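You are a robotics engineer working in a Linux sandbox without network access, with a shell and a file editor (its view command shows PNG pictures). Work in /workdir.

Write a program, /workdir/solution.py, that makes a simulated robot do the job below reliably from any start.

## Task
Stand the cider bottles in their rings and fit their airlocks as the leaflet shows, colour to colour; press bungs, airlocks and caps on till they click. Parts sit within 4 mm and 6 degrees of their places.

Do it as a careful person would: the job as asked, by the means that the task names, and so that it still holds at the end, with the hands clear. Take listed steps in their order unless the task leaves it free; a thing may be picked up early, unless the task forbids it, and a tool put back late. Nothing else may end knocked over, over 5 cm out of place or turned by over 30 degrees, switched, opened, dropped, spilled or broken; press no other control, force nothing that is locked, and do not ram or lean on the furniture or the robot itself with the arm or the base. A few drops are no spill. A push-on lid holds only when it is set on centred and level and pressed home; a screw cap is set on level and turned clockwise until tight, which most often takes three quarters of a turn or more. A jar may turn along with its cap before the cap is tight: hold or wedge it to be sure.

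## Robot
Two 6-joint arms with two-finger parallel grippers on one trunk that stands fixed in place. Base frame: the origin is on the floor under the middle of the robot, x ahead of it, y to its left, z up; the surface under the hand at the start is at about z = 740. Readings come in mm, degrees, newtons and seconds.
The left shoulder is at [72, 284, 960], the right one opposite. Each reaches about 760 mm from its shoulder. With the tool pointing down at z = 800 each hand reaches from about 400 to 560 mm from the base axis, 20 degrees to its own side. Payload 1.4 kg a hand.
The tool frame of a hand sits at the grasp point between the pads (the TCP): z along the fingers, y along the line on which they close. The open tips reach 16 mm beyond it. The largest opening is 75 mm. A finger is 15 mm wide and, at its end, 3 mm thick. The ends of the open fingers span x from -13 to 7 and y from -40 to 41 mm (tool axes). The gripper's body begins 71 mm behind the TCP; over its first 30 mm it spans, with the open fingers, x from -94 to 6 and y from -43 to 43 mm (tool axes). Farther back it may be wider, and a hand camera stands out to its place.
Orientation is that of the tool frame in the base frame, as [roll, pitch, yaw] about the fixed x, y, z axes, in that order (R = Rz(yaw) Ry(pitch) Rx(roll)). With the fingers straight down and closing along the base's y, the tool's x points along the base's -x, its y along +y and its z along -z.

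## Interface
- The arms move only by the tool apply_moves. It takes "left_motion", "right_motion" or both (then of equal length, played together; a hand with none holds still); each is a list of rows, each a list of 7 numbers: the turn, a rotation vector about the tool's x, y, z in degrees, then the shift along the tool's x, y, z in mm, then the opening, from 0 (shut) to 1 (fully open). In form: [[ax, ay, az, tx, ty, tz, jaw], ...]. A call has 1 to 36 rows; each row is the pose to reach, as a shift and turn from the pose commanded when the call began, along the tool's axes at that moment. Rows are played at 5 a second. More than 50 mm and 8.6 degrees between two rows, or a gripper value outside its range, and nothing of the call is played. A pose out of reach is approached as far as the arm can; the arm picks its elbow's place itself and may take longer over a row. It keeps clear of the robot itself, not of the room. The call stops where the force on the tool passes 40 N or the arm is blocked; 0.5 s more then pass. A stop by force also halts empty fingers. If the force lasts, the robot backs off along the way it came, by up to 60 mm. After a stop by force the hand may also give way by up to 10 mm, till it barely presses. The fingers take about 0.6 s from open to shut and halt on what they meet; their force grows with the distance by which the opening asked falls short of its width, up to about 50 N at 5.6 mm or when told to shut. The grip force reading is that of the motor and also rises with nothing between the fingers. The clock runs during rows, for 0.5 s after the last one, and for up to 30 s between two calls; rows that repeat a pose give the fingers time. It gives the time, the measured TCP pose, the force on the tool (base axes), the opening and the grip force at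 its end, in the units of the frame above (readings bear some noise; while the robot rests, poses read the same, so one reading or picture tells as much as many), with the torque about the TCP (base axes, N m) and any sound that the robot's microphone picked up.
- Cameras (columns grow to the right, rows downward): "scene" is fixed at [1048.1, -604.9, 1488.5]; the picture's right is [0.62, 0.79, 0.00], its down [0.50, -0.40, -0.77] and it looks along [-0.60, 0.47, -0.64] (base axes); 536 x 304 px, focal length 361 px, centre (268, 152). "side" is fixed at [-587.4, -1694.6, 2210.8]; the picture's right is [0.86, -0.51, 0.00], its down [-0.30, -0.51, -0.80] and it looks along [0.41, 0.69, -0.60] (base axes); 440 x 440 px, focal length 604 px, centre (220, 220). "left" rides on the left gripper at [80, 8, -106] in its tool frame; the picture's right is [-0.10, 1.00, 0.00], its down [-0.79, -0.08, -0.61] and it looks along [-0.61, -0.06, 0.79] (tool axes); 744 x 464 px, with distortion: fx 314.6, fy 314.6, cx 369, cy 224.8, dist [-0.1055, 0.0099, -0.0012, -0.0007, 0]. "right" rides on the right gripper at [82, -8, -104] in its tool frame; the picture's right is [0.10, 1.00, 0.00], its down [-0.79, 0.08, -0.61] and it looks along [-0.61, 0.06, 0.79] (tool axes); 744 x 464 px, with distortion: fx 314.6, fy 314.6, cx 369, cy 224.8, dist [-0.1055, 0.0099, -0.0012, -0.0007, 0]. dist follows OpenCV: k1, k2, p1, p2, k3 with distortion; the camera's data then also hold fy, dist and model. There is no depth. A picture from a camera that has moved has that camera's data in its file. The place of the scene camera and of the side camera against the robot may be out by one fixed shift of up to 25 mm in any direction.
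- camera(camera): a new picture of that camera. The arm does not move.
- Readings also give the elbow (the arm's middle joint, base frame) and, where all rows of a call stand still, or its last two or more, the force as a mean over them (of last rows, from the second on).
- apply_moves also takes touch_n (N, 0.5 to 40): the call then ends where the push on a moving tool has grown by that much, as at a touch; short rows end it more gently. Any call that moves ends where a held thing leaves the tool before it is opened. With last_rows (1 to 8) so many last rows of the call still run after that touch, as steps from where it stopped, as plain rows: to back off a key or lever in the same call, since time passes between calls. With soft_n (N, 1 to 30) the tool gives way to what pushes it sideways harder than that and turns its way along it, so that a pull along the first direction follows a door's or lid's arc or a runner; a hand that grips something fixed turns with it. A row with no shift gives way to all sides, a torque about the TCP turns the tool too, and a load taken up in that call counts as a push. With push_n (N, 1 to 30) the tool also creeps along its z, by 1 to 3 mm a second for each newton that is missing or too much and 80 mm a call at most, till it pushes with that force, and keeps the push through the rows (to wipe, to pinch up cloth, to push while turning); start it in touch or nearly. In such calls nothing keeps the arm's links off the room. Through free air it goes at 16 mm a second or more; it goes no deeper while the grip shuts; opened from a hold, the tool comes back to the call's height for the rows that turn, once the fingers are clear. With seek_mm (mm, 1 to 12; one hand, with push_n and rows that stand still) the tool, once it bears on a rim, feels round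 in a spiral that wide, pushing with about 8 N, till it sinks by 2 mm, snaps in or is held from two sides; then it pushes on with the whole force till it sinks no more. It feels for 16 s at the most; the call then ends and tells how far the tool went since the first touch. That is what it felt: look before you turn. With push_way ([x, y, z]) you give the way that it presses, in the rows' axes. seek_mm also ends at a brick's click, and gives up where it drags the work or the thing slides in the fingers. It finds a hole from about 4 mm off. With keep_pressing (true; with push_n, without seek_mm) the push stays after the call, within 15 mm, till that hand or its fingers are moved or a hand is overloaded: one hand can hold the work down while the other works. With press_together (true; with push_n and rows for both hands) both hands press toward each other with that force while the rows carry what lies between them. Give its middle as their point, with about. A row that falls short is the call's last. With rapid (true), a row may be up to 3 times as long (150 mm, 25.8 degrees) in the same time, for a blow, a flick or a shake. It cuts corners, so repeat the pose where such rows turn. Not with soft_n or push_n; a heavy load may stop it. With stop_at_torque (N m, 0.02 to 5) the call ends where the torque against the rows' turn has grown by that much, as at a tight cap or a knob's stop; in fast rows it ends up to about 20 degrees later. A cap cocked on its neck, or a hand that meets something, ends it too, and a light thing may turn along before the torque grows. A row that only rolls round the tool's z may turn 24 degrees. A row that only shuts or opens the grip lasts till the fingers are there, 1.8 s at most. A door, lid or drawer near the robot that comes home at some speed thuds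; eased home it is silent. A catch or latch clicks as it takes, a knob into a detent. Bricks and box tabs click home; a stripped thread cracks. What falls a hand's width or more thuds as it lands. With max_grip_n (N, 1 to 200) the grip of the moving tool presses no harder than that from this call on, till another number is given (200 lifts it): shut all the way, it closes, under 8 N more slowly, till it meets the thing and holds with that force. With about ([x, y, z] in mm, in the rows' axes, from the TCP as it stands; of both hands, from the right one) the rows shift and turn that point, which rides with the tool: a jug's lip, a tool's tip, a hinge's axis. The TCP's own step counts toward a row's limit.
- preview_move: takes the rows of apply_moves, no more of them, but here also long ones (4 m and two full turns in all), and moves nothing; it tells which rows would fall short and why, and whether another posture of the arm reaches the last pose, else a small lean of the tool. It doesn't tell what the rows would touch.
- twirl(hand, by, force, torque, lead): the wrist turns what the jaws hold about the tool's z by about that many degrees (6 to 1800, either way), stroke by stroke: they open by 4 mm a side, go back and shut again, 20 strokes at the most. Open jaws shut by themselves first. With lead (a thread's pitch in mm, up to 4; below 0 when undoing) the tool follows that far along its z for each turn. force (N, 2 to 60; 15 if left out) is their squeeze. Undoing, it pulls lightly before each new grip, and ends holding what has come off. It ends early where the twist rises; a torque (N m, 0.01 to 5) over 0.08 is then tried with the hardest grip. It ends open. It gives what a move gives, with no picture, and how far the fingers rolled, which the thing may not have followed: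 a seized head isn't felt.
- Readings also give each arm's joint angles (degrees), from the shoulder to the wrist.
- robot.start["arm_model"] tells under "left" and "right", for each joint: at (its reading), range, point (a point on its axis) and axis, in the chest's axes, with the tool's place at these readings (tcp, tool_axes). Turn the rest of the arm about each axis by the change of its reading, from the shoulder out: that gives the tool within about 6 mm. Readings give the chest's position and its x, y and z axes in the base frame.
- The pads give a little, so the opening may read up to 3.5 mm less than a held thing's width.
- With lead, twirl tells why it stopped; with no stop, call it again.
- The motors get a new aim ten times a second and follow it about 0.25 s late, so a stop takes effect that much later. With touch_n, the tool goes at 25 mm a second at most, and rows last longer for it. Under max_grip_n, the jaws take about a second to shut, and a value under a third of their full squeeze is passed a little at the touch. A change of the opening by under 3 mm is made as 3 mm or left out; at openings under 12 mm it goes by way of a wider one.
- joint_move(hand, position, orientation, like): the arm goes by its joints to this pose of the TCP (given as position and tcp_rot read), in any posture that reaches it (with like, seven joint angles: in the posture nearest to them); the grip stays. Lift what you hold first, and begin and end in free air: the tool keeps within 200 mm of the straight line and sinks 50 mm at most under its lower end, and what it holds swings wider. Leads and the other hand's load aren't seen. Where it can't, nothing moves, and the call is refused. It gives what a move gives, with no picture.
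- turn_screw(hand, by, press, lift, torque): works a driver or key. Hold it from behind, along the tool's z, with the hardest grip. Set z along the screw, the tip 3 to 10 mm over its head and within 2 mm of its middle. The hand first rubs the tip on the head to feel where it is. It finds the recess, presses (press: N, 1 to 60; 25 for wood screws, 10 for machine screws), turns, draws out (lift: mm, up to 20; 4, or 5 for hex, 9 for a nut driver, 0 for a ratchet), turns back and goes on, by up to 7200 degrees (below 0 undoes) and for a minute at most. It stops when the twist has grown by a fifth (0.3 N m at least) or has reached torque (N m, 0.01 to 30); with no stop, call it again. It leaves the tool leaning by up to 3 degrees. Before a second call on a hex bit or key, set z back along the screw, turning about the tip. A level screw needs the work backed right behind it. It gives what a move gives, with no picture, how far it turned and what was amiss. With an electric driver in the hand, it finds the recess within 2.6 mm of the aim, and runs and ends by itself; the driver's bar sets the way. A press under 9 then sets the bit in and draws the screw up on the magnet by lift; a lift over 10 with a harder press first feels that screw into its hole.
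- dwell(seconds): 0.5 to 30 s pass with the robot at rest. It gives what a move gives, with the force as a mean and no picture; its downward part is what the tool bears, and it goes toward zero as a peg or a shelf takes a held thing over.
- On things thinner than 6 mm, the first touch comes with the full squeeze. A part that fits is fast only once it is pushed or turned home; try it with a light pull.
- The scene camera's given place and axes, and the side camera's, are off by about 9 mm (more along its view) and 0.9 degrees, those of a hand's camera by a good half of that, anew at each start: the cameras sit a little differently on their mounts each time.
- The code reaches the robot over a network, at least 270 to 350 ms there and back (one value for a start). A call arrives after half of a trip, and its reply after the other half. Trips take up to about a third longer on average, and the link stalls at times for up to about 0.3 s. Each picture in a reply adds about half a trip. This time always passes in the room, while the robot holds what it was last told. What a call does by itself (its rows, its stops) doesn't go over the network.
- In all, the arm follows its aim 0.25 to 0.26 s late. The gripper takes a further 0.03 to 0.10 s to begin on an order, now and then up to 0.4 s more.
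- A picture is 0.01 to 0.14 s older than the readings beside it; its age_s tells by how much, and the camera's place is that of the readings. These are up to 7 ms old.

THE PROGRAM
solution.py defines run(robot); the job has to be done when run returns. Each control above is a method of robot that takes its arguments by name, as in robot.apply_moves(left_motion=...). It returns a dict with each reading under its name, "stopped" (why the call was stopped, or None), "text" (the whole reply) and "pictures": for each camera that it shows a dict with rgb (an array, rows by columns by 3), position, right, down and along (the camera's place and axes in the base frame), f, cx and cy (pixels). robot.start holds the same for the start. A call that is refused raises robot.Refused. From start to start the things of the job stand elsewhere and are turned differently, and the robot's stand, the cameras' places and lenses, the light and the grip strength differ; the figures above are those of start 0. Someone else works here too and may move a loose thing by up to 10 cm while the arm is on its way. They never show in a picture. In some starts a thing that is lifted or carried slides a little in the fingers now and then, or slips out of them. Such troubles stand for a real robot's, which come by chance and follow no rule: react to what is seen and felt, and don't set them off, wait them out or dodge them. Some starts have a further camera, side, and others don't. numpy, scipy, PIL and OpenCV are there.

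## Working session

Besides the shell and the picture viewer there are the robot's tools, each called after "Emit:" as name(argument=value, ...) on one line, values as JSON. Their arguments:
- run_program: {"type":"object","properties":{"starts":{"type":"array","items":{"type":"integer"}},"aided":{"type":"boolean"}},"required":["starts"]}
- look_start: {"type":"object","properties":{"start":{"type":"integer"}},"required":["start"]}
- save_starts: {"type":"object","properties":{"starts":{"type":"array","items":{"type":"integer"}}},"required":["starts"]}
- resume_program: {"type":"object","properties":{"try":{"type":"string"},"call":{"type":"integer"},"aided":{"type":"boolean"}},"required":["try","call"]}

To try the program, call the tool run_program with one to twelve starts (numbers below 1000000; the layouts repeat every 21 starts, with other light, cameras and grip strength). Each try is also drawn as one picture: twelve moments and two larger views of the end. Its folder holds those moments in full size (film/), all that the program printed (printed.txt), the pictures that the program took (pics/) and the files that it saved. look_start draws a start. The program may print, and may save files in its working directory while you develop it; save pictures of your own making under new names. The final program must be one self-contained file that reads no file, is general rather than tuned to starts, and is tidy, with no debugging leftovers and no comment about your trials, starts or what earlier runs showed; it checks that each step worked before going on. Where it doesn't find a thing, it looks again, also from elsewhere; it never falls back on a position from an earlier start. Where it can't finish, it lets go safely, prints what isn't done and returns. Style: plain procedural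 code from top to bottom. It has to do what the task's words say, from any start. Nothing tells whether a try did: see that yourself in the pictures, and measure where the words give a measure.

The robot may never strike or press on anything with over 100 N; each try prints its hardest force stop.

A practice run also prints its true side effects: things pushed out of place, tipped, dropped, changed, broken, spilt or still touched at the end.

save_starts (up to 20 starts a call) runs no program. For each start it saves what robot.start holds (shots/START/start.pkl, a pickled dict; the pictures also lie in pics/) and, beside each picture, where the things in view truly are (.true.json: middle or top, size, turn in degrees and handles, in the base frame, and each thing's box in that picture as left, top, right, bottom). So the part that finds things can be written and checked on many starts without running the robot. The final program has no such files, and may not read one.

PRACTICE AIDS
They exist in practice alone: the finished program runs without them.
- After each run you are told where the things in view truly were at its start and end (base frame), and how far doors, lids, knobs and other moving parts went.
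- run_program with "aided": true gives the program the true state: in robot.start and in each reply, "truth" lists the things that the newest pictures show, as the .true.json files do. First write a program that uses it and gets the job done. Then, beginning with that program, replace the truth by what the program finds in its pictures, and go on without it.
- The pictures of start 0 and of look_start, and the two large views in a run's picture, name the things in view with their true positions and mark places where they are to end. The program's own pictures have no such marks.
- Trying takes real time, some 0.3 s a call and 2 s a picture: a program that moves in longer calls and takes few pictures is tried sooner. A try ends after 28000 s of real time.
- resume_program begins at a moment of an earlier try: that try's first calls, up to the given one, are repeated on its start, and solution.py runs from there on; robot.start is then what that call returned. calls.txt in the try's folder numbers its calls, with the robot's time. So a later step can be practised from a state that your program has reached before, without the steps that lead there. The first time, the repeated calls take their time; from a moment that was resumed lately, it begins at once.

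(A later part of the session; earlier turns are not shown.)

```bash
cd /workdir && sed -n 420,500p src/6_job.py; sed -n 228,345p runs/071_start977563/trace.txt | cut -c1-220; cat stress_tow.py
```

```text
    for arm in world.arms:
        if not arm.parked:
            if arm.load and arm.width < 6:
                lose_load(arm)
            if not arm.load and arm.jaw == 0:
                set_jaws(arm, arm.width + 20)
            p, R = tool_pose(arm)
            if arm.load or room_at(arm, (p, R), arm.width) < 15:
                glide(arm, (p + 30 * way_back(R), R))
            arm.trim = np.zeros(6)
            if norm(forward(arm, arm.command)[0] - forward(arm, command_for(arm, tool_pose(arm)))[0]) > 6:
                take_up_rest(arm)


def attempt(step, thing):
    """Do a step with a thing; a setback counts against that thing."""
    try:
        step(thing)
    except (Setback, world.robot.Refused) as setback:
        print(f"{thing.colour} {thing.kind}: {setback}")
        thing.failures += 1
        try:
            recover()
        except (Setback, world.robot.Refused) as setback:
            print(f"drawing back: {setback}")


def next_part(kind):
    """The part of this kind to go on with: one that is under way or laid ready, else the one farthest off."""
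    parts = [thing for thing in world.things if thing.kind == kind and not thing.fitted]
    return min(parts, default=None, key=lambda thing: (
        not thing.seat, thing.failures // 2, thing.pose is None, not thing.laid_ready,
        -min(norm((thing.pose[0] - arm.base)[:2]) for arm in world.arms) if thing.pose else 0))


def do_step(kind):
    """Fit all three parts of one kind; tells whether that worked."""
    for _ in range(80):
        thing = next_part(kind)
        if thing is None or thing.failures > 15:
            return thing is None
        held = [arm.load for arm in world.arms if arm.load]
        lost = [part for part in loose_things() if part.lost and not part.pose]
        unsure = [part for part in loose_things() if part.pose and not part.ends_known]
        if held:
            attempt(lambda part: put_down(part.holder), held[0])
        elif thing.seat:
            attempt(advance, thing)
        elif lost:
            attempt(seek, lost[0])
        elif unsure:
            attempt(inspect, unsure[0])
        elif risky := endangered():
            attempt(relay, risky)
        else:
            attempt(advance, thing)
    return False


def run(robot):
    new_world(robot)
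    try:
        survey()
        all(do_step(kind) for kind in STEPS)
        for arm in world.arms:
            if arm.load:
                attempt(lambda part: put_down(part.holder), arm.load)
            park(arm)
    except (Setback, robot.Refused) as setback:
        print(f"Stopped: {setback}")
    undone = [f"{thing.colour} {thing.kind}" for thing in world.things if thing.kind in STEPS and not thing.fitted]
    print("Not fitted: " + ", ".join(undone) if undone else "All three bottles are fitted.")
426  872.0 press air-r left 
429  878.9    look air-r[0.92 n66 s0.8] est[499.1 199.4 944.6] t2 err[-1.9  0.4 -0.4] t0 | bot-r[1.00 n46 s2.0] est[497.8 199.8 832.9] t0 err[-2.2 -0.2  0.9] t0
431  883.5    settle miss[ 0.5  0.3 -1.5] trim[ 0.1 -0.3  0.4 -0.1  0.1 -0.1]
432  885.9    set_jaws w33.1 f32.2
442  898.9    HEARD/STOP snap None
443  901.4    push_until_click True
444  903.0    set_jaws w54.0 f0.1
445  905.2 STRESS tow flo-w False [704.  -6. 761.] ('right', array([709.,  -2., 792.]), array([ 0.74,  0.19, -0.64]), array([-0.25,  0.97, -0.  ]), array([-45., -21.,  -0.]))
445  905.2 tow flo-w right   
449  924.6    look flo-w[1.00 n74 s1.4] est[704.7  -6.  761.4] t0 err[-2.3 -2.  -0.6] t0
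450  927.8    settle miss[-1.3 -0.9  0.1] trim[0. 0. 0. 0. 0. 0.]
453  936.5    set_jaws w44.3 f0.1
454  936.5    locate flo-w 1.0  est[627.4 -40.6 761.7] t1 err[-2.6 -2.6 -0.3] t0
454  936.5    look flo-w[1.00 n89 s1.6] est[627.4 -40.6 761.7] t1 err[-2.6 -2.6 -0.3] t0
454  936.5 pick flo-w  ('r', [25.0, 619.0, 780.0, -0.0, 32.0, 0.0], np.float64(22.0))
458  950.4    look flo-w[1.00 n73 s1.1] est[627.9 -40.1 761.6] t1 err[-2.1 -2.1 -0.4] t0
460  953.4    look flo-w[1.00 n86 s1.7] est[628.6 -39.5 761.4] t1 err[-1.4 -1.5 -0.6] t0
462  957.0    settle miss[ 0.1 -0.1 -0.8] trim[-0.1  0.1 -0.1  0.2 -0.1  0. ]
463  960.0    set_jaws w21.5 f15.1
464  962.9 put_down right  
465  962.9    look flo-w[0.92 n83 s3.6] est[628.2 -38.3 799.2] t1 err[-0.8 -0.3 -0.8] t0
469  979.6    look flo-w[0.93 n84 s1.3] est[356.8 118.4 788.2] t1 err[-4.2  0.4  0.2] t1
470  982.2    settle miss[-0.9 -0.6  0.6] trim[0. 0. 0. 0. 0. 0.]
472  985.5    set_jaws w41.4 f0.2
473  987.5 pick flo-w  ('l', [-31.0, 342.0, 781.0, 0.0, 28.0, 0.0], np.float64(22.0))
477 1003.0    look flo-w[1.00 n71 s1.5] est[356.3 116.  761.8] t0 err[-3.7 -0.  -0.2] t0
479 1005.9    look flo-w[1.00 n86 s1.5] est[356.6 115.6 761.5] t0 err[-3.4 -0.4 -0.5] t0
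480 1008.4    settle miss[ 0.4  0.6 -0.3] trim[0. 0. 0. 0. 0. 0.]
481 1011.5    set_jaws w21.5 f11.3
482 1013.8 insert left bot-r 
483 1013.8    look flo-w[0.92 n83 s0.8] est[357.7 114.9 795.5] t1 err[-2.3 -1.1 -0.5] t0
486 1019.9    look flo-w[0.76 n68 s0.9] est[ 473.4  205.3 1023.3] t0 err[-1.6  0.3  0.3] t1 | bot-r[0.96 n85 s3.2] est[497.7 200.2 833. ] t0 err[-2.3  0.2  1. ] t0
488 1022.4    find_slid None  est[ 499.7  199.2 1021.2] t0 err[-1.3  0.2  0.2] t1
488 1022.4    look flo-w[0.61 n55 s0.4] est[ 499.7  199.2 1021.2] t0 err[-1.3  0.2  0.2] t1 | bot-r[0.95 n80 s1.0] est[497.8 200.  833. ] t0 err[-2.2 -0.   1. ] t0
492 1028.3    settle miss[-0.4 -0.4 -1.3] trim[ 0.1 -0.3  0.2  0.1  0.2  0. ]
493 1029.5    dip True [-1.9  0.2 -6.3]
494 1031.7    sink True
495 1033.3    set_jaws w41.4 f0.1
498 1036.5    look bot-r[1.00 n111 s1.7] est[497.6 200.  833. ] t0 err[-2.4 -0.   1. ] t0
498 1036.5    shows_float True [[249.0, 255.0, 255.0], [210.0, 107.0, 95.0]]
498 1036.5 STRESS tow flo-w False [591.  28. 762.] ('right', array([583.,  -0., 790.]), array([ 0.2 ,  0.83, -0.52]), array([-0.59, -0.32, -0.74]), array([15., 48.,  0.]))
498 1036.5 tow flo-w right   
501 1054.4    look flo-w[0.94 n77 s3.4] est[591.9  29.3 761.6] t0 err[-1.1  0.3 -0.4] t0
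502 1057.3    settle miss[-0.3 -0.4 -0.2] trim[0. 0. 0. 0. 0. 0.]
505 1065.5    set_jaws w44.6 f0.0
506 1065.5    locate flo-w 0.85  est[588.4  59.1 750.6] t93 err[-2.6  3.1 -0.4] t89
506 1065.5    look flo-w[0.85 n67 s1.6] est[588.4  59.1 750.6] t93 err[-2.6  3.1 -0.4] t89
506 1065.5 PRINT white float: no hand can get at it
506 1065.5 recover 
507 1069.0 PRINT white float: no hand can get at it
507 1069.0 recover 
507 1069.0 search flo-w 
515 1098.4    locate flo-w None  true[[499.0, 201.0, 959.0], [591.0, 56.0, 751.0], [541.0, -466.0, 762.0]]
518 1104.2    locate flo-w None  true[[499.0, 201.0, 959.0], [591.0, 56.0, 751.0], [541.0, -466.0, 762.0]]
523 1119.8    locate flo-w None  true[[499.0, 201.0, 959.0], [591.0, 56.0, 751.0], [541.0, -466.0, 762.0]]
530 1141.2    locate flo-w 0.79  est[587.8  53.  752.2] t90 err[-3.2 -3.   1.2] t89
530 1141.2 inspect flo-w 
530 1141.2 PRINT white float: no place to look from
530 1141.2 recover 
530 1141.2 STRESS tow flo-w True [ 536. -470.  763.] ('right', array([ 540., -453.,  799.]), array([ 0.3 , -0.17, -0.94]), array([-0.49, -0.87, -0.  ]), array([-25., -43.,   0.]))
530 1141.2 tow flo-w right   
532 1166.3    look flo-w[1.00 n59 s0.9] est[ 535.3 -469.2  762.8] t0 err[-5.7 -3.2  0.8] t0
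533 1169.6    settle miss[-0.6 -0.3  1.4] trim[0. 0. 0. 0. 0. 0.]
536 1177.9    set_jaws w45.4 f0.0
537 1177.9    look flo-w[1.00 n56 s4.0] est[ 530.8 -490.3  762.8] t0 err[-5.2 -3.3  0.8] t0
537 1177.9 pick flo-w  ('r', [-22.0, 500.0, 779.0, 0.0, 56.0, 0.0], np.float64(22.0))
540 1187.4    look flo-w[1.00 n89 s1.8] est[ 532.5 -490.1  762.6] t0 err[-3.5 -3.1  0.6] t0
542 1190.2    look flo-w[0.96 n86 s3.2] est[ 535.8 -490.8  762.5] t0 err[-0.2 -3.8  0.5] t0
544 1193.8    settle miss[ 0.3 -0.4 -0.1] trim[-0.1  0.1  0.3 -0.4 -0.1 -0.1]
545 1196.9    set_jaws w21.3 f14.3
546 1199.2 insert right bot-g 
547 1199.2    look flo-w[0.97 n87 s2.5] est[ 532.4 -490.   797.2] t2 err[-2.6 -4.   2.2] t0
550 1208.7    look flo-w[0.97 n87 s2.4] est[ 474.5   77.9 1022.2] t0 err[-2.5  0.9  1.2] t2 | bot-g[0.86 n76 s1.2] est[497.5  99.6 833.1] t0 err[-3.5 -1.4  1.1] t0
552 1211.4    look flo-w[0.96 n86 s0.9] est[ 495.9  100.5 1023.2] t1 err[-3.1  1.5  1.2] t2 | bot-g[0.95 n55 s1.8] est[497.6 100.  833.1] t0 err[-3.4 -1.   1.1] t0
554 1215.0    settle miss[0.2 0.3 0.3] trim[ 0.1 -0.1  0.4 -0.4  0.2  0.2]
555 1216.3    dip True [-1.4 -0.8 -7.3]
556 1218.2    sink True
557 1219.9    set_jaws w41.2 f0.0
560 1224.0    look bot-g[0.86 n107 s1.3] est[497.4  99.9 833.1] t0 err[-3.6 -1.1  1.1] t0
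560 1224.0    shows_float True [[249.0, 248.0, 244.0], [104.0, 168.0, 99.0]]
560 1224.0 pick flo-w  ('r', [32.0, 625.0, 761.0, -118.0, -32.0, 10.0], np.float64(22.0))
564 1241.1    look flo-w[0.94 n64 s1.9] est[587.7  53.9 752.1] t89 err[-3.3 -2.1  1.1] t89
566 1244.2    look flo-w[0.96 n81 s2.6] est[588.6  55.2 751.8] t88 err[-2.4 -0.8  0.8] t89
569 1248.8    settle miss[-0.7  0.2 -0.7] trim[ 0.1  0.2 -0.3  0.1  0.3  0.2]
570 1251.1    set_jaws w20.9 f16.0
571 1253.6 put_down right  
572 1253.6    look flo-w[0.87 n78 s2.2] est[589.5  56.4 784.6] t89 err[-1.5  0.4 -1.4] t89
576 1271.9    look flo-w[0.86 n77 s1.2] est[ 443.7 -259.4  786.7] t5 err[-4.3 -2.4  0.7] t174
577 1274.2    settle miss[-0.4 -0.  -0. ] trim[0. 0. 0. 0. 0. 0.]
579 1277.6    set_jaws w40.9 f0.1
580 1279.5 pick flo-w  ('l', [-55.0, 669.0, 779.0, 0.0, 52.0, 0.0], np.float64(22.0))
584 1296.4    look flo-w[1.00 n87 s2.7] est[ 446.2 -261.1  761.5] t0 err[-1.8 -6.1 -0.5] t180
586 1299.2    look flo-w[0.76 n68 s3.9] est[ 448.  -263.4  761.3] t0 err[-0.  -8.4 -0.7] t180
591 1306.0    settle miss[ 0.  -0.1 -0.7] trim[-0.1 -0.2  0.1  0.3 -0.1  0.2]
592 1309.1    set_jaws w20.3 f12.6
593 1311.6 insert left bot-b 
594 1311.6    find_slid None  est[ 447.  -263.4  795.8] t2 err[-0.  -8.4  0.8] t180
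594 1311.6    look flo-w[0.59 n53 s3.1] est[ 447.  -263.4  795.8] t2 err[-0.  -8.4  0.8] t180
597 1318.8    find_slid None  est[ 475.4   18.2 1020.9] t1 err[ 3.4 -6.8  0.9] t179
597 1318.8    look flo-w[0.69 n62 s2.9] est[ 475.4   18.2 1020.9] t1 err[ 3.4 -6.8  0.9] t179 | bot-b[0.97 n77 s1.0] est[495.8  -1.3 833.4] t0 err[-3.2 -1.3  1.4] t0
599 1321.4    find_slid 0.78  est[ 494.4    2.9 1019.9] t16 err[ 0.4 -5.1 -0.1] t178
599 1321.4    look flo-w[0.78 n70 s2.2] est[ 494.4    2.9 1019.9] t16 err[ 0.4 -5.1 -0.1] t178 | bot-b[0.91 n58 s1.1] est[495.8  -1.6 833.4] t0 err[-3.2 -1.6  1.4] t0
601 1325.3    settle miss[-0.4 -0.4 -1.6] trim[ 0.  -0.2  0.2 -0.4  0.2 -0.2]
602 1326.6    dip True [-0.1  1.7 -4.6]
604 1330.6    sink False
606 1332.0    find_slid 0.87  est[ 498.3   -3.1 1025.2] t14 err[ 2.3 -5.1  3.2] t163
606 1332.0    look flo-w[0.87 n78 s1.8] est[ 498.3   -3.1 1025.2] t14 err[ 2.3 -5.1  3.2] t163 | bot-b UNSEEN[none] est[495.8  -1.6 833.4] t0 err[-3.2 -1.6  1.4] t0
608 1335.9    settle miss[-0.  -0.2 -0.6] trim[-0.  -0.3  0.5 -0.4 -0.  -0.1]
609 1337.2    dip True [-1.   0.3 -6.9]
610 1339.1    sink True
611 1340.8    set_jaws w40.3 f0.0
615 1347.2    look bot-b[0.89 n111 s1.3] est[495.6  -1.3 833.4] t0 err[-3.4 -1.3  1.4] t0
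615 1347.2    shows_float True [[206.0, 212.0, 211.0], [84.0, 118.0, 185.0]]
615 1347.2 STRESS tow cap-b True [320.  -3. 747.] ('right', array([301.,  14., 768.]), array([ 0.23,  0.26, -0.94]), array([ 0.75, -0.66, -0.  ]), array([ 31., -39.,  -0.]))
615 1347.2 tow cap-b right   
620 1380.8    look cap-b[1.00 n83 s0.8] est[319.7  -2.6 747.2] t0 err[-4.3 -0.6  0.2] t0
621 1383.5    settle miss[-0.2 -0.6  0.4] trim[0. 0. 0. 0. 0. 0.]
624 1392.0    set_jaws w44.6 f0.1
# ======== practice only: force steep grasps and last-resort tows
_done = set(); _advance = advance; _product = itertools.product
def _reach(t): return min(norm((middle_of(t) - a.base)[:2]) for a in world.arms)
def _steep(thing, least):
    f, thing.failures = thing.failures, 2
    S = scene(thing); G = sorted((g for a in world.arms for g in grasps(a, thing, thing.pose, S, True) if upright_tilt(g.held[1][:, 2]) >= least), key=lambda g: g.cost)
    thing.failures = f; g = first_reachable(thing, G, S)
    _say("STRESS steep", _name(thing), bool(g))
    if g: pick(thing, g); put_down(g.arm)
def _tow(thing, side):
    f, thing.failures = thing.failures, 4
    inward = heading(nearest_arm(thing.pose[0]).base - thing.pose[0])
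    if side: itertools.product = lambda b, pulls, post: _product(b, [p for p in pulls if abs(wrap(heading(p) - inward)) > 70], post)
    try: w = towing(thing, scene(thing))
    finally: itertools.product = _product; thing.failures = f
    _say("STRESS tow", _name(thing), side, middle_of(thing).round(), w and (w[0].name, w[1][0].round(), w[1][1][:, 2].round(2), w[1][1][:, 0].round(2), w[2].round()))
    if w: tow(thing, *w)
def advance(thing):
    if thing.pose and not thing.seat and thing.slot not in _done and is_standing(thing.pose):
        _done.add(thing.slot); n = sum(t.slot in _done for t in world.things if t.kind == thing.kind)
        if thing.kind == "bottle" and n == 1 and _reach(thing) > 560: return _steep(thing, 68)
        if thing.kind == "float" and n == 2 and _reach(thing) > 600: return _steep(thing, 59)
        if thing.kind == "float" and _reach(thing) > 480: return _tow(thing, n == 3)
        if thing.kind in ("bung", "cap") and n == 1: return _tow(thing, True)
    return _advance(thing)
_CAP[:] = [1500, 30]
```

```bash
cd /workdir && sed -n 345,425p runs/071_start977563/trace.txt | cut -c1-220; grep -n "def inspect" -A48 src/3_find.py src/5_move.py src/4_plan.py | cut -c1-150
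```

```text
624 1392.0    set_jaws w44.6 f0.1
625 1392.0    look cap-b[1.00 n81 s4.1] est[357.  -22.4 747.3] t0 err[-5.  -1.4  0.3] t0
625 1392.0 pick cap-b  ('r', [43.0, 401.0, 760.0, 0.0, 32.0, 0.0], np.float64(40.0))
628 1403.2    look cap-b[1.00 n73 s0.4] est[357.1 -22.2 747.3] t0 err[-4.9 -1.2  0.3] t0
630 1406.1    look cap-b[1.00 n81 s0.8] est[357.1 -22.  747.3] t0 err[-4.9 -1.   0.3] t0
632 1409.8    settle miss[ 0.4 -0.2  0. ] trim[ 0.2  0.2 -0.1 -0.1  0.1  0. ]
633 1412.7    set_jaws w39.1 f14.8
634 1415.0 insert right bot-b 
635 1415.0    look cap-b[0.95 n83 s0.4] est[357.  -22.1 781. ] t0 err[-4.  -1.1  0. ] t0
638 1421.1    look cap-b[0.96 n64 s0.4] est[ 469.2  -13.5 1011.2] t0 err[-4.8 -1.5  2.2] t0 | bot-b[0.91 n84 s1.7] est[496.3  -2.2 833.4] t0 err[-2.7 -2.2  1.4] t0
640 1423.6    look cap-b[0.95 n62 s0.4] est[ 494.9   -0.7 1006.7] t0 err[-4.1 -0.7  1.7] t0 | bot-b[0.77 n74 s2.8] est[509.6   5.9 833.4] t0 err[ 4.6  2.9 -1.6] t5
640 1423.6 PRINT blue cap: its seat has moved
640 1423.6 recover 
641 1426.2    HEARD/STOP thud None
641 1426.2 put_down right 
642 1426.2    look cap-b[0.97 n84 s0.3] est[ 487.8   -7.1 1036.2] t0 err[-4.2 -1.1  3.2] t0
645 1439.6    look cap-b[0.97 n84 s0.3] est[ 420.8 -256.5  770.4] t0 err[-5.2 -2.5  0.4] t1
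647 1443.1    settle miss[-0.4  0.7 -1. ] trim[ 0.2  0.2 -0.1 -0.1 -0.   0.1]
649 1446.3    set_jaws w59.3 f0.1
650 1448.2 pick cap-b  ('r', [7.0, 359.0, 759.0, 0.0, 36.0, 0.0], np.float64(40.0))
652 1451.7    look cap-b[1.00 n74 s0.7] est[ 424.1 -255.9  747.1] t0 err[-4.9 -1.9  0.1] t0
654 1454.5    look cap-b[0.99 n79 s0.8] est[ 424.2 -255.9  747. ] t0 err[-4.8 -1.9  0. ] t0
656 1458.2    settle miss[ 0.  -0.1  0.4] trim[-0.1  0.1 -0.2  0.1 -0.3  0. ]
657 1461.0    set_jaws w39.1 f14.9
658 1463.3 insert right bot-b 
659 1463.3    look cap-b[0.99 n85 s0.8] est[ 425.4 -256.4  781.7] t0 err[-4.6 -2.4 -0.3] t0
662 1470.2    look cap-b[0.95 n63 s0.6] est[ 484.7   -8.6 1012.3] t0 err[-3.3 -0.6  1.3] t0 | bot-b[0.94 n102 s2.6] est[496.7  -1.8 833.5] t0 err[-2.3 -1.8  1.5] t0
664 1472.5    look cap-b[0.97 n69 s0.4] est[ 496.5    0.3 1008.5] t0 err[-3.5  0.3  1.5] t0 | bot-b[0.91 n91 s1.6] est[496.6  -1.9 833.5] t0 err[-2.4 -1.9  1.5] t0
669 1480.0    settle miss[-0.9 -0.9  0.1] trim[ 0.1 -0.2  0.4 -0.6  0.1  0.1]
670 1482.2    hook_on True [ 0.4  1.8 -4.1]
672 1483.8    look cap-b[0.95 n58 s0.4] est[497.4  -0.3 985.7] t0 err[-3.6 -0.3  1.7] t1 | bot-b[0.97 n100 s2.4] est[496.9  -1.7 833.5] t0 err[-3.1 -1.7  0.5] t0
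672 1483.8    sink True
673 1486.3    set_jaws w59.3 f0.1
674 1488.2 press cap-b right 
676 1490.3    look cap-b[0.94 n76 s1.4] est[496.8  -0.3 985.1] t0 err[-2.2 -0.3  1.1] t0 | bot-b[0.93 n82 s0.8] est[496.8  -1.7 833.5] t0 err[-2.2 -1.7  1.5] t0
677 1492.8    settle miss[0.3 0.4 0.1] trim[0. 0. 0. 0. 0. 0.]
683 1501.0    HEARD/STOP snap None
684 1503.5    push_until_click True
685 1505.0 pick cap-r  ('l', [-53.0, 541.0, 760.0, -0.0, 28.0, 0.0], np.float64(40.0))
689 1520.1    look cap-r[1.00 n77 s0.6] est[ 388.6 -136.2  747.2] t0 err[-4.4 -1.2  0.2] t0
691 1523.0    look cap-r[1.00 n85 s0.5] est[ 388.7 -136.2  747.2] t0 err[-4.3 -1.2  0.2] t0
694 1527.7    settle miss[ 0.3  0.1 -0.5] trim[-0.2 -0.1  0.2 -0.2 -0.3 -0.3]
695 1530.8    set_jaws w39.0 f14.9
696 1533.1 insert left bot-r 
697 1533.1    look cap-r[0.94 n85 s0.8] est[ 388.8 -136.7  779.8] t0 err[-4.2 -1.7 -0.2] t0
701 1542.9    look cap-r[0.87 n62 s0.9] est[ 468.8  208.7 1007.8] t0 err[-1.2  0.7  0.8] t0 | bot-r[0.93 n82 s1.7] est[497.8 200.  832.9] t0 err[-2.2 -0.   0.9] t0
703 1545.6    look cap-r[0.84 n56 s0.8] est[ 499.4  201.1 1006.3] t0 err[-1.6  0.1  0.3] t0 | bot-r[0.97 n96 s1.5] est[497.7 199.9 832.9] t0 err[-2.3 -0.1  0.9] t0
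705 1549.8    settle miss[ 0.5  0.  -0.5] trim[0. 0. 0. 0. 0. 0.]
706 1551.9    hook_on True [ 1.5 -0.6 -6.1]
708 1553.5    look cap-r[0.91 n59 s0.6] est[499.5 199.3 983.8] t2 err[-1.5  0.3 -0.2] t0 | bot-r[0.92 n80 s0.8] est[497.7 199.8 832.9] t0 err[-2.3 -0.2  0.9] t0
708 1553.5    sink True
709 1555.9    set_jaws w58.7 f0.0
710 1557.8 press cap-r left 
712 1559.6    look cap-r[1.00 n65 s1.2] est[498.7 199.5 984.2] t1 err[-2.3  0.5  0.2] t0 | bot-r[0.93 n66 s1.2] est[497.7 199.8 832.9] t0 err[-2.3 -0.2  0.9] t0
714 1563.0    settle miss[-0.2  0.6 -1.1] trim[ 0.1 -0.4  0.5 -0.4  0.1 -0.1]
724 1576.2    HEARD/STOP snap None
725 1578.8    push_until_click True
726 1580.2 pick cap-g  ('r', [-11.0, 323.0, 759.0, -0.0, 44.0, 0.0], np.float64(40.0))
729 1589.3    look cap-g[1.00 n74 s1.1] est[ 383.7 -363.3  747.6] t0 err[-5.3 -2.3  0.6] t0
731 1592.2    look cap-g[0.95 n75 s1.4] est[ 384.3 -363.1  747.6] t0 err[-4.7 -2.1  0.6] t0
734 1596.8    settle miss[ 0.7  0.4 -0.1] trim[-0.  0. -0. -0.  0. -0.]
735 1599.7    set_jaws w38.8 f13.8
736 1602.0 insert right bot-g 
737 1602.0    look cap-g[0.93 n78 s1.8] est[ 385.2 -364.   784.2] t2 err[-4.8 -3.   1.2] t0
740 1610.6    look cap-g[0.92 n58 s2.1] est[ 477.6   81.8 1008.9] t1 err[-3.4  0.8  0.9] t2 | bot-g[0.96 n109 s1.8] est[497.2  99.6 833.2] t0 err[-3.8 -1.4  1.2] t0
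742 1613.1    look cap-g[0.92 n77 s1.2] est[ 498.2  101.6 1006.7] t0 err[-2.8  1.6  0.7] t1 | bot-g[0.97 n105 s1.8] est[497.2  99.7 833.2] t0 err[-3.8 -1.3  1.2] t0
747 1621.0    settle miss[ 0.8 -0.3 -0.5] trim[-0.1 -0.3  0.6 -0.7 -0.2 -0.2]
748 1623.1    hook_on True [ 1.8  1.2 -3.1]
750 1624.7    look cap-g[0.95 n54 s0.6] est[497.5 101.5 985.1] t0 err[-3.5  0.5  1.1] t0 | bot-g[0.96 n114 s0.9] est[497.2  99.7 833.2] t0 err[-3.8 -1.3  0.2] t0
750 1624.7    sink True
751 1627.2    set_jaws w58.7 f0.1
752 1629.1 press cap-g right 
757 1643.8    look cap-g[0.95 n63 s1.0] est[497.9 100.3 984.1] t1 err[-3.1 -0.7  0.1] t0 | bot-g[0.95 n73 s1.3] est[497.3  99.7 833.2] t0 err[-3.7 -1.3  1.2] t0
758 1646.1    settle miss[ 0.3  0.2 -1.4] trim[0. 0. 0. 0. 0. 0.]
769 1660.4    HEARD/STOP snap None
770 1662.9    push_until_click True
774 1672.5 PRINT All three bottles are fitted.
src/5_move.py:264:def inspect(thing):
src/5_move.py-265-    """Tell a thing's ends apart: look along a float, or across a fallen bottle, till a picture leaves no doubt."""
src/5_move.py-266-    thing.ends_known, axis = True, turn(Z * 90 * (thing.kind == "bottle")) @ thing.pose[1][:, 2]
src/5_move.py-267-    middle = on_axis(thing, 55 if thing.kind == "bottle" else LENGTH["float"] / 2)
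src/5_move.py-268-    outward = middle - nearest_arm(middle).base
src/5_move.py-269-    azimuth = heading(outward if is_standing(thing.pose) else axis * np.sign(axis @ outward))
src/5_move.py-270-    for swing in (0, 25, -25, 180):
src/5_move.py-271-        view = look_at(middle, azimuth + swing, thing)
src/5_move.py-272-        thing.ends_known, reverse = True, swung(thing.pose, middle, 180 * thing.pose[1][:, 1])
src/5_move.py-273-        if not thing.seen and not refit(view, thing, [reverse], [4, 4, 0.8, 1, 1, 5 * (not is_standing(reverse))], 0.6):
src/5_move.py-274-            return forget(thing)
src/5_move.py-275-        if ends_agree(view, thing, thing.pose) > 0:
src/5_move.py-276-            return
```

```bash
cd /workdir && cat src/3_find.py
```

```text
# ---------------------------------------------------------------- finding things

# For each kind: the height of the middle of its colour, and the least area of it (mm2) worth a try.
PATCH = {"ring": (15, 1500), "bottle": (50, 900), "bung": (18, 450), "cap": (10, 550), "airlock": (17, 600),
         "float": (30, 150), "rack": (25, 4000)}
LIKELY, PLAIN, SURE = 0.2, 0.35, 0.8  # support for a pose: from a glimpse, from a plain view, from several


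def behind_leaflet(points):
    """Whether points lie in the shadow that the leaflet casts away from the robot."""
    (centre, R), half = world.leaflet
    depth, across, _ = ((points - centre) @ R + [half[0], 0, 0]).T
    return (depth > 0) & (np.abs(across) < half[1] + np.minimum(depth, 65))


def in_workspace(kind, point):
    """Whether a thing of the job may be at this point: within reach, near the others, and before the leaflet."""
    if world.table is not None and norm((world.table - point)[:, :2]).min() > (280 if kind == "bottle" else 170):
        return False
    if world.leaflet and behind_leaflet(point):
        return False
    reach = min(norm((point - arm.base)[:2]) for arm in world.arms)
    return reach < 790 and (point[0] > 130 or abs(point[1]) > 450)


def paleness(view):
    """How much bluer than its surroundings each pixel is: white things stand out from wood."""
    if "white" not in view.tints:
        blue = view.rgb[..., 2]
        view.tints["white"] = packed(blue / (cv2.medianBlur(blue.copy(), 61) + 8.0) - 1)
    return unpacked(view.tints["white"])


def seeds(view, thing, explained):
    """Middles of the patches of a thing's colour that no known thing explains."""
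    tint = paleness(view) if thing.colour == "white" else unpacked(view.tints[thing.colour])
    faintest = {"white": 0.04, "yellow": 0.085}.get(thing.colour, 0.17)
    mask = (tint > faintest) & (explained == 0) & (view.behind_hand == 0)
    if thing.colour == "white" and world.leaflet and mask.any():  # a float before the leaflet would merge with it
        mask[mask] = ~behind_leaflet(cast(view, np.argwhere(mask)[:, ::-1], TABLE - 8))
    mask = cv2.morphologyEx(mask.astype(np.uint8), cv2.MORPH_OPEN, np.ones((2, 2) if thing.kind == "ring" else (3, 3)))
    height, area = PATCH[thing.kind]
    height += TRAY if thing.kind == "ring" else TABLE
    found = []
    for contour in cv2.findContours(mask, cv2.RETR_EXTERNAL, cv2.CHAIN_APPROX_NONE)[0]:
        if len(contour) < 12:
            continue
        corner = contour[:, 0].min(0) - 1
        patch = np.zeros(contour[:, 0].max(0)[::-1] - corner[::-1] + 2, np.uint8)
        cv2.fillPoly(patch, [contour - corner], 1)
        middle = np.argwhere(patch).mean(0)[::-1] + corner
        centre = cast(view, middle, height)[0]
        scale = view.lens["f"] / norm(centre - view.camera[0])
        size = patch.sum() / scale ** 2
        smallest = area * (0.25 if thing.kind in ("bung", "cap") else 0.7)
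        if size < smallest or (thing.colour == "white" and size > 4000) or not in_workspace(thing.kind, centre):
            continue
        found.append(centre)
        if size > 3 * area and thing.kind in ("bung", "cap", "airlock", "float"):
            depth = cv2.distanceTransform(patch, cv2.DIST_L2, 3)
            for _ in range(4):
                _, deepest, _, at = cv2.minMaxLoc(depth)
                point = cast(view, at + corner, height)[0]
                if deepest > 0.4 * RADIUS[thing.kind] * scale and norm(point - centre) > 14:
                    found.append(point)
                cv2.circle(depth, at, int(28 * scale), 0, -1)
    return found


def resting_spread(kind):
    """How exactly a thing rests in its usual way: shifts (mm) and turns (degrees); airlocks may lie on other parts."""
    return {"rack": [200, 200, 0.5, 0.2, 0.2, 30], "airlock": [200, 200, 3, 6, 6, 30]}.get(
        kind, [200, 200, 0.4, 0.3, 0.3, 0])


def resting_poses(thing, seed, eye):
    """Poses, with their spread, in which a thing seen here may rest; once work has begun it may have fallen."""
    kind, ground = thing.kind, np.r_[seed[:2], TRAY if thing.kind == "ring" else TABLE]
    begun, leans = world.table is not None, [0] * (kind != "airlock")
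    if kind == "rack":
        return [(resting(kind, ground, yaw, 0), resting_spread(kind)) for yaw in range(0, 180, 12)]
    leans += [180] * (begun and kind in UPSIDE_DOWN)
    poses = [(resting(kind, ground, 0, lean), resting_spread("cap")) for lean in leans]
    for lean in FALLEN.get(kind, ()) if begun or kind == "airlock" else ():
        low = ground + (seed - eye) * [1, 1, 0] * (TABLE + RADIUS[kind] - seed[2]) / (seed - eye)[2]
        off_centre = {"airlock": 11, "bottle": -17}.get(kind, 0)
        spread = resting_spread(kind) if kind == "airlock" else [200, 200, 0.8, 2.5, 2.5, 30]
        poses += [(resting(kind, low + level(yaw) * off_centre, yaw, lean), spread) for yaw in range(0, 360, 24)]
    if thing.propped:  # on the tray, the rack or another part
        rise = np.r_[(eye - seed) * 10 / (eye - seed)[2], 0 * X]
        return [(moved(pose, rise), np.maximum(spread, [0, 0, 9, 7, 7, 0])) for pose, spread in poses]
    return poses


def is_clear(thing, pose):
    """No other loose thing is known to be at this very place."""
    return all(other is thing or not other.pose or other.holder or other.kind == "ring"
               or norm(middle_of(other) - middle_of(thing, pose)) > (32 if other.kind == "bottle" else 16)
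               for other in world.things)


def middle_of(thing, pose=None):
    p, R = pose or thing.pose
    return p + R[:, 2] * LENGTH.get(thing.kind, 30) / 2


def on_axis(thing, height):
    return thing.pose[0] + thing.pose[1][:, 2] * height


def is_fallen_bottle(thing, pose):
    return thing.kind == "bottle" and not is_standing(pose)


def remember():
    return world.cov.copy(), [arm.errors.copy() for arm in world.arms], [thing.pose for thing in world.things]


def restore(memory):
    world.cov = memory[0].copy()
    for arm, errors in zip(world.arms, memory[1]):
        arm.errors = errors.copy()
    for thing, pose in zip(world.things, memory[2]):
        thing.pose = pose


def candidates(view, thing, near=None):
    """Poses in which a thing would explain an unexplained patch of its colour, the best first."""
    def may_be_at(point):
        return in_workspace(thing.kind, point) and (near is None or norm((point - near)[:2]) < 150)

    explained = np.zeros_like(view.behind_hand)
    for other in world.things:
        if other.pose and other is not thing and not other.holder:
            paint_thing(explained, view, other)
    tries, found, memory = [], [], remember()
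    for seed in seeds(view, thing, cv2.dilate(explained, np.ones((3, 3)))):
        if may_be_at(seed):
            reach = 20 * view.lens["f"] / norm(seed - view.camera[0])
            lines = [(outline(view, thing, pose), pose, sigma)
                     for pose, sigma in resting_poses(thing, seed, view.camera[0])]
            ranked = [(best_shift(view, thing.colour, line, reach)[1], pose, sigma, reach)
                      for line, pose, sigma in lines if line.share > 0.35 and len(line.points) >= 10]
            tries += sorted(ranked, key=lambda t: -t[0])[:5]
    for _, pose, sigma, reach in sorted(tries, key=lambda t: -t[0])[:10]:
        assume(thing, pose, sigma)
        match = fit(view, thing, reach)
        if (match and match.score > 0.65 and match.line.share > 0.35 and match.surprise < 4
                and may_be_at(middle_of(thing, match.pose)) and is_clear(thing, match.pose)
                and looks_right(view, thing, match) and (thing.colour != "white" or shines_white(view, thing, match))):
            found.append((match, pose, sigma))
        restore(memory)
    return sorted(found, key=lambda f: -f[0].score * f[0].line.share - 0.05 * f[1][1][2, 2])


def track(view, thing, least=0.5):
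    """Match a known thing where it is expected; the farther off a match lies, the better it has to be."""
    match = fit(view, thing)
    if (match and match.score > least and match.count >= 10 and match.surprise < min(4.5, 10 * match.score - 2.5)
            and (thing.holder or len(thing.stack) > 1 or looks_right(view, thing, match))):
        absorb(view, match)
        return match


def study(view, least=0.5):
    """Update all things that a picture shows, and note their matches."""
    let_play(view.arm, view.q)
    place_camera(view)
    mark_hidden(view)
    for thing in world.things:
        thing.seen = track(view, thing, least) if thing.pose and thing.holder in (None, view.arm) else None


def support(thing, views):
    """How strongly these pictures speak for the thing's pose (above 0) or against it."""
    total = 0.0
    for view in views:
        place_camera(view)
        share = outline(view, thing, thing.pose).share
        if share > 0.3:
            match = track(view, thing)
            total += share * ((match.score ** 2 if match else 0) - 0.3)
    return total


def locate(thing, views, near=None, least=LIKELY):
    """Find a thing afresh: of all poses that some picture suggests, take the one that most pictures bear out."""
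    thing.pose = thing.holder = None
    for view in views:
        place_camera(view)
        mark_hidden(view)
    memory, tried, best = remember(), [], (least, None, None)
    for view in views:
        place_camera(view)
        for match, pose, sigma in candidates(view, thing, near):
            if all(norm(match.pose[0] - p) > 5 for p in tried):
                tried.append(match.pose[0])
                assume(thing, pose, sigma)
                absorb(view, match)
                total = match.line.share * (match.score ** 2 - 0.3)
                total += support(thing, [other for other in views if other is not view])
                best = max(best, (total * (1 + 0.1 * thing.pose[1][2, 2]), remember(), match), key=lambda b: b[0])
                restore(memory)
                place_camera(view)
        if best[0] > 4:
            break
    restore(best[1] or memory)
    thing.ends_known = True
    if best[2] and world.table is not None and (thing.kind == "float" or is_fallen_bottle(thing, thing.pose)):
        thing.ends_known = any(track(view, thing) and ends_agree(view, thing, thing.pose) > 0 for view in views)
        if not thing.ends_known and thing.pose[1][2, 2] < -0.75:  # in doubt, a float that stands is the right way up
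            thing.pose = swung(thing.pose, middle_of(thing), 180 * Y)
    return best[2]


def locate_missing(views, least):
    for thing in world.things:
        if not thing.pose:
            locate(thing, views, least=least)


def refit(view, thing, poses, sigma, least, allowed=lambda pose: True):
    """Fit a thing from each of these poses and keep the best match, if its score is good enough."""
    memory, best = remember(), (least, None, None)
    for pose in poses:
        assume(thing, pose, sigma, thing.holder)
        match = fit(view, thing)
        if (match and match.score > best[0] and match.surprise < 4 and allowed(match.pose)
                and looks_right(view, thing, match)):
            absorb(view, match)
            best = match.score, remember(), match
        restore(memory)
        place_camera(view)
    restore(best[1] or memory)
    place_camera(view)
    return best[2]


def swung(pose, pivot, lean):
    """A pose turned by this rotation vector about a point."""
    return pivot + turn(lean) @ (pose[0] - pivot), turn(lean) @ pose[1]


def find_askew(view, thing):
    """Find a part that has come to sit askew on its seat, where it reaches hardly lower than when it is home."""
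    pivot, floor = on_axis(thing, min(LENGTH[thing.kind] / 2, 13)), on_axis(thing.seat, SEAT[thing.kind])[2] - 6
    leans = [0 * X, *(22 * level(np.arange(0, 360, 60.0)))]
    return refit(view, thing, [moved(swung(thing.pose, pivot, lean), np.r_[4 * Z, 0 * X]) for lean in leans],
                 [5, 5, 4, 10, 10, 0], 0.7, lambda pose: pose[0][2] + lowest(thing.kind, pose[1]) > floor)


def find_slid(view, thing):
    """Find a held part that has slid or swung in the fingers."""
    def facing(pose):
        return np.sign(pose[1][:, 2] @ (view.camera[0] - middle_of(thing, pose)))

    # A squat part has the same outline from above and from below: take it that the same end faces the camera.
    end, squat = facing(pose_in(view, thing)), thing.kind in ("bung", "cap")
    poses = [moved(swung(thing.pose, HOLD[thing.kind][1] * Z, Y * lean), np.r_[thing.pose[1][:, 2] * slide, 0 * X])
             for lean, slide in ((0, 0), (-15, 0), (15, 0), (-30, 0), (30, 0), (0, -9), (0, 9))]
    return refit(view, thing, poses, [4, 1, 4, 3, 8, 3], thing.seen.score + 0.12 if thing.seen else 0.6,
                 lambda pose: not squat or facing(pose) == end)


def find_better(view, thing):
    """Find a pose of a loose part that suits the picture clearly better than its present match."""
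    memory, ends_known = remember(), thing.ends_known
    match = locate(thing, [view], middle_of(thing))
    if match and match.score > thing.seen.score + 0.12:
        return match
    restore(memory)
    thing.ends_known = ends_known
    place_camera(view)
    mark_hidden(view)
    if thing.last_seen is None or thing.kind == "bottle":
        return None
    on_something = [3, 3, 3, 8, 8, 8 * (not is_standing(thing.pose))]  # a part that has fallen may not lie flat
    return refit(view, thing, [thing.pose], on_something, thing.seen.score + 0.2)


def shows_float(view, bottle):
    """Whether the white top of a float shows in a stack's cup."""
    top = on_axis(bottle, SEAT["float"] + LENGTH["float"])
    away = unit((top - view.camera[0]) * [1, 1, 0])
    rgb = sample(view.rgb, project(view, top + 4 * away + lathe((0, 2), (0, 4))))
    return (rgb.min(1) / (rgb.max(1) + 1) > 0.72).mean() > 0.5


def find_leaflet(views):
    """The standing leaflet as a leaning box (pose, half sizes), from its bottom edge; None if no picture shows it."""
    edges = []
    for view in views:
        place_camera(view)
        pale = (paleness(view) > 0.07) & (view.behind_hand == 0) & (view.owner == 0)
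        pale = cv2.morphologyEx(pale.astype(np.uint8), cv2.MORPH_OPEN, np.ones((2, 2)))
        for contour in cv2.findContours(pale, cv2.RETR_EXTERNAL, cv2.CHAIN_APPROX_SIMPLE)[0]:
            corners = cast(view, cv2.approxPolyDP(contour, 2, True), TABLE)
            for a, b in zip(corners, np.roll(corners, 1, 0)):
                middle, back = (a + b) / 2, unit(np.cross(Z, a - b))
                faces_robot = back @ unit(middle * [1, 1, 0]) > 0.7 and 550 < norm(middle[:2]) < 950
                if 60 < norm(a - b) < 460 and faces_robot and ((corners - middle) @ back).max() > 100:
                    edges.append((a, b, back))
    ends = np.reshape([edge[:2] for edge in edges], (-1, 2, 3))
    lines = [ends[np.abs((ends - a) @ back).max(1) < 10] for a, _, back in edges]
    line = max(lines, key=lambda runs: norm(runs[:, 0] - runs[:, 1]).sum(), default=ends)
    along = (line[:, 0] - line[:, 1]).sum(0)
    if norm(along) < 300:
        return None
    R, middle = turn(Z * (heading(along) + 90)) @ turn(Y * 18), line.mean((0, 1))
    across = (line - middle) @ R[:, 1]
    centre = middle + R @ [50, (across.min() + across.max()) / 2, 140]
    return (centre, R), np.array([50, max(np.ptp(across) / 2, 210), 160])


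def sketch(views, memory):
    """Place bungs and caps by their plainest outlines; gives how well all pictures then agree, and that state."""
    restore(memory)
    plain = [thing for thing in world.things if thing.kind in ("bung", "cap")]
    for view in views:
        study(view, 0.8)
        for thing in plain:
            for match, pose, sigma in [] if thing.pose else candidates(view, thing)[:1]:
                if match.score > 0.85 and match.line.share > 0.9:
                    assume(thing, pose, sigma)
                    absorb(view, match)
    return sum(support(thing, views) for thing in plain if thing.pose), remember()


def map_table(views):
    """Calibrate both arms on their survey pictures and find all things in them."""
    for arm in world.arms:
        calibrate_on_fingers(arm, [view for view in views if view.arm is arm])
    memory, blank = remember(), world.cov.copy()
    restore(max((sketch(order, memory) for order in (views, views[::-1])), key=lambda result: result[0])[1])
    for thing in world.things:
        if thing.pose is None or support(thing, views) < 1:
            locate(thing, views, least=SURE)
    world.cov = blank
    for thing in world.things:
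        if thing.pose:
            assume(thing, thing.pose, np.minimum(resting_spread(thing.kind), 4))
    for view in views:
        study(view)
    world.leaflet = find_leaflet(views)
```

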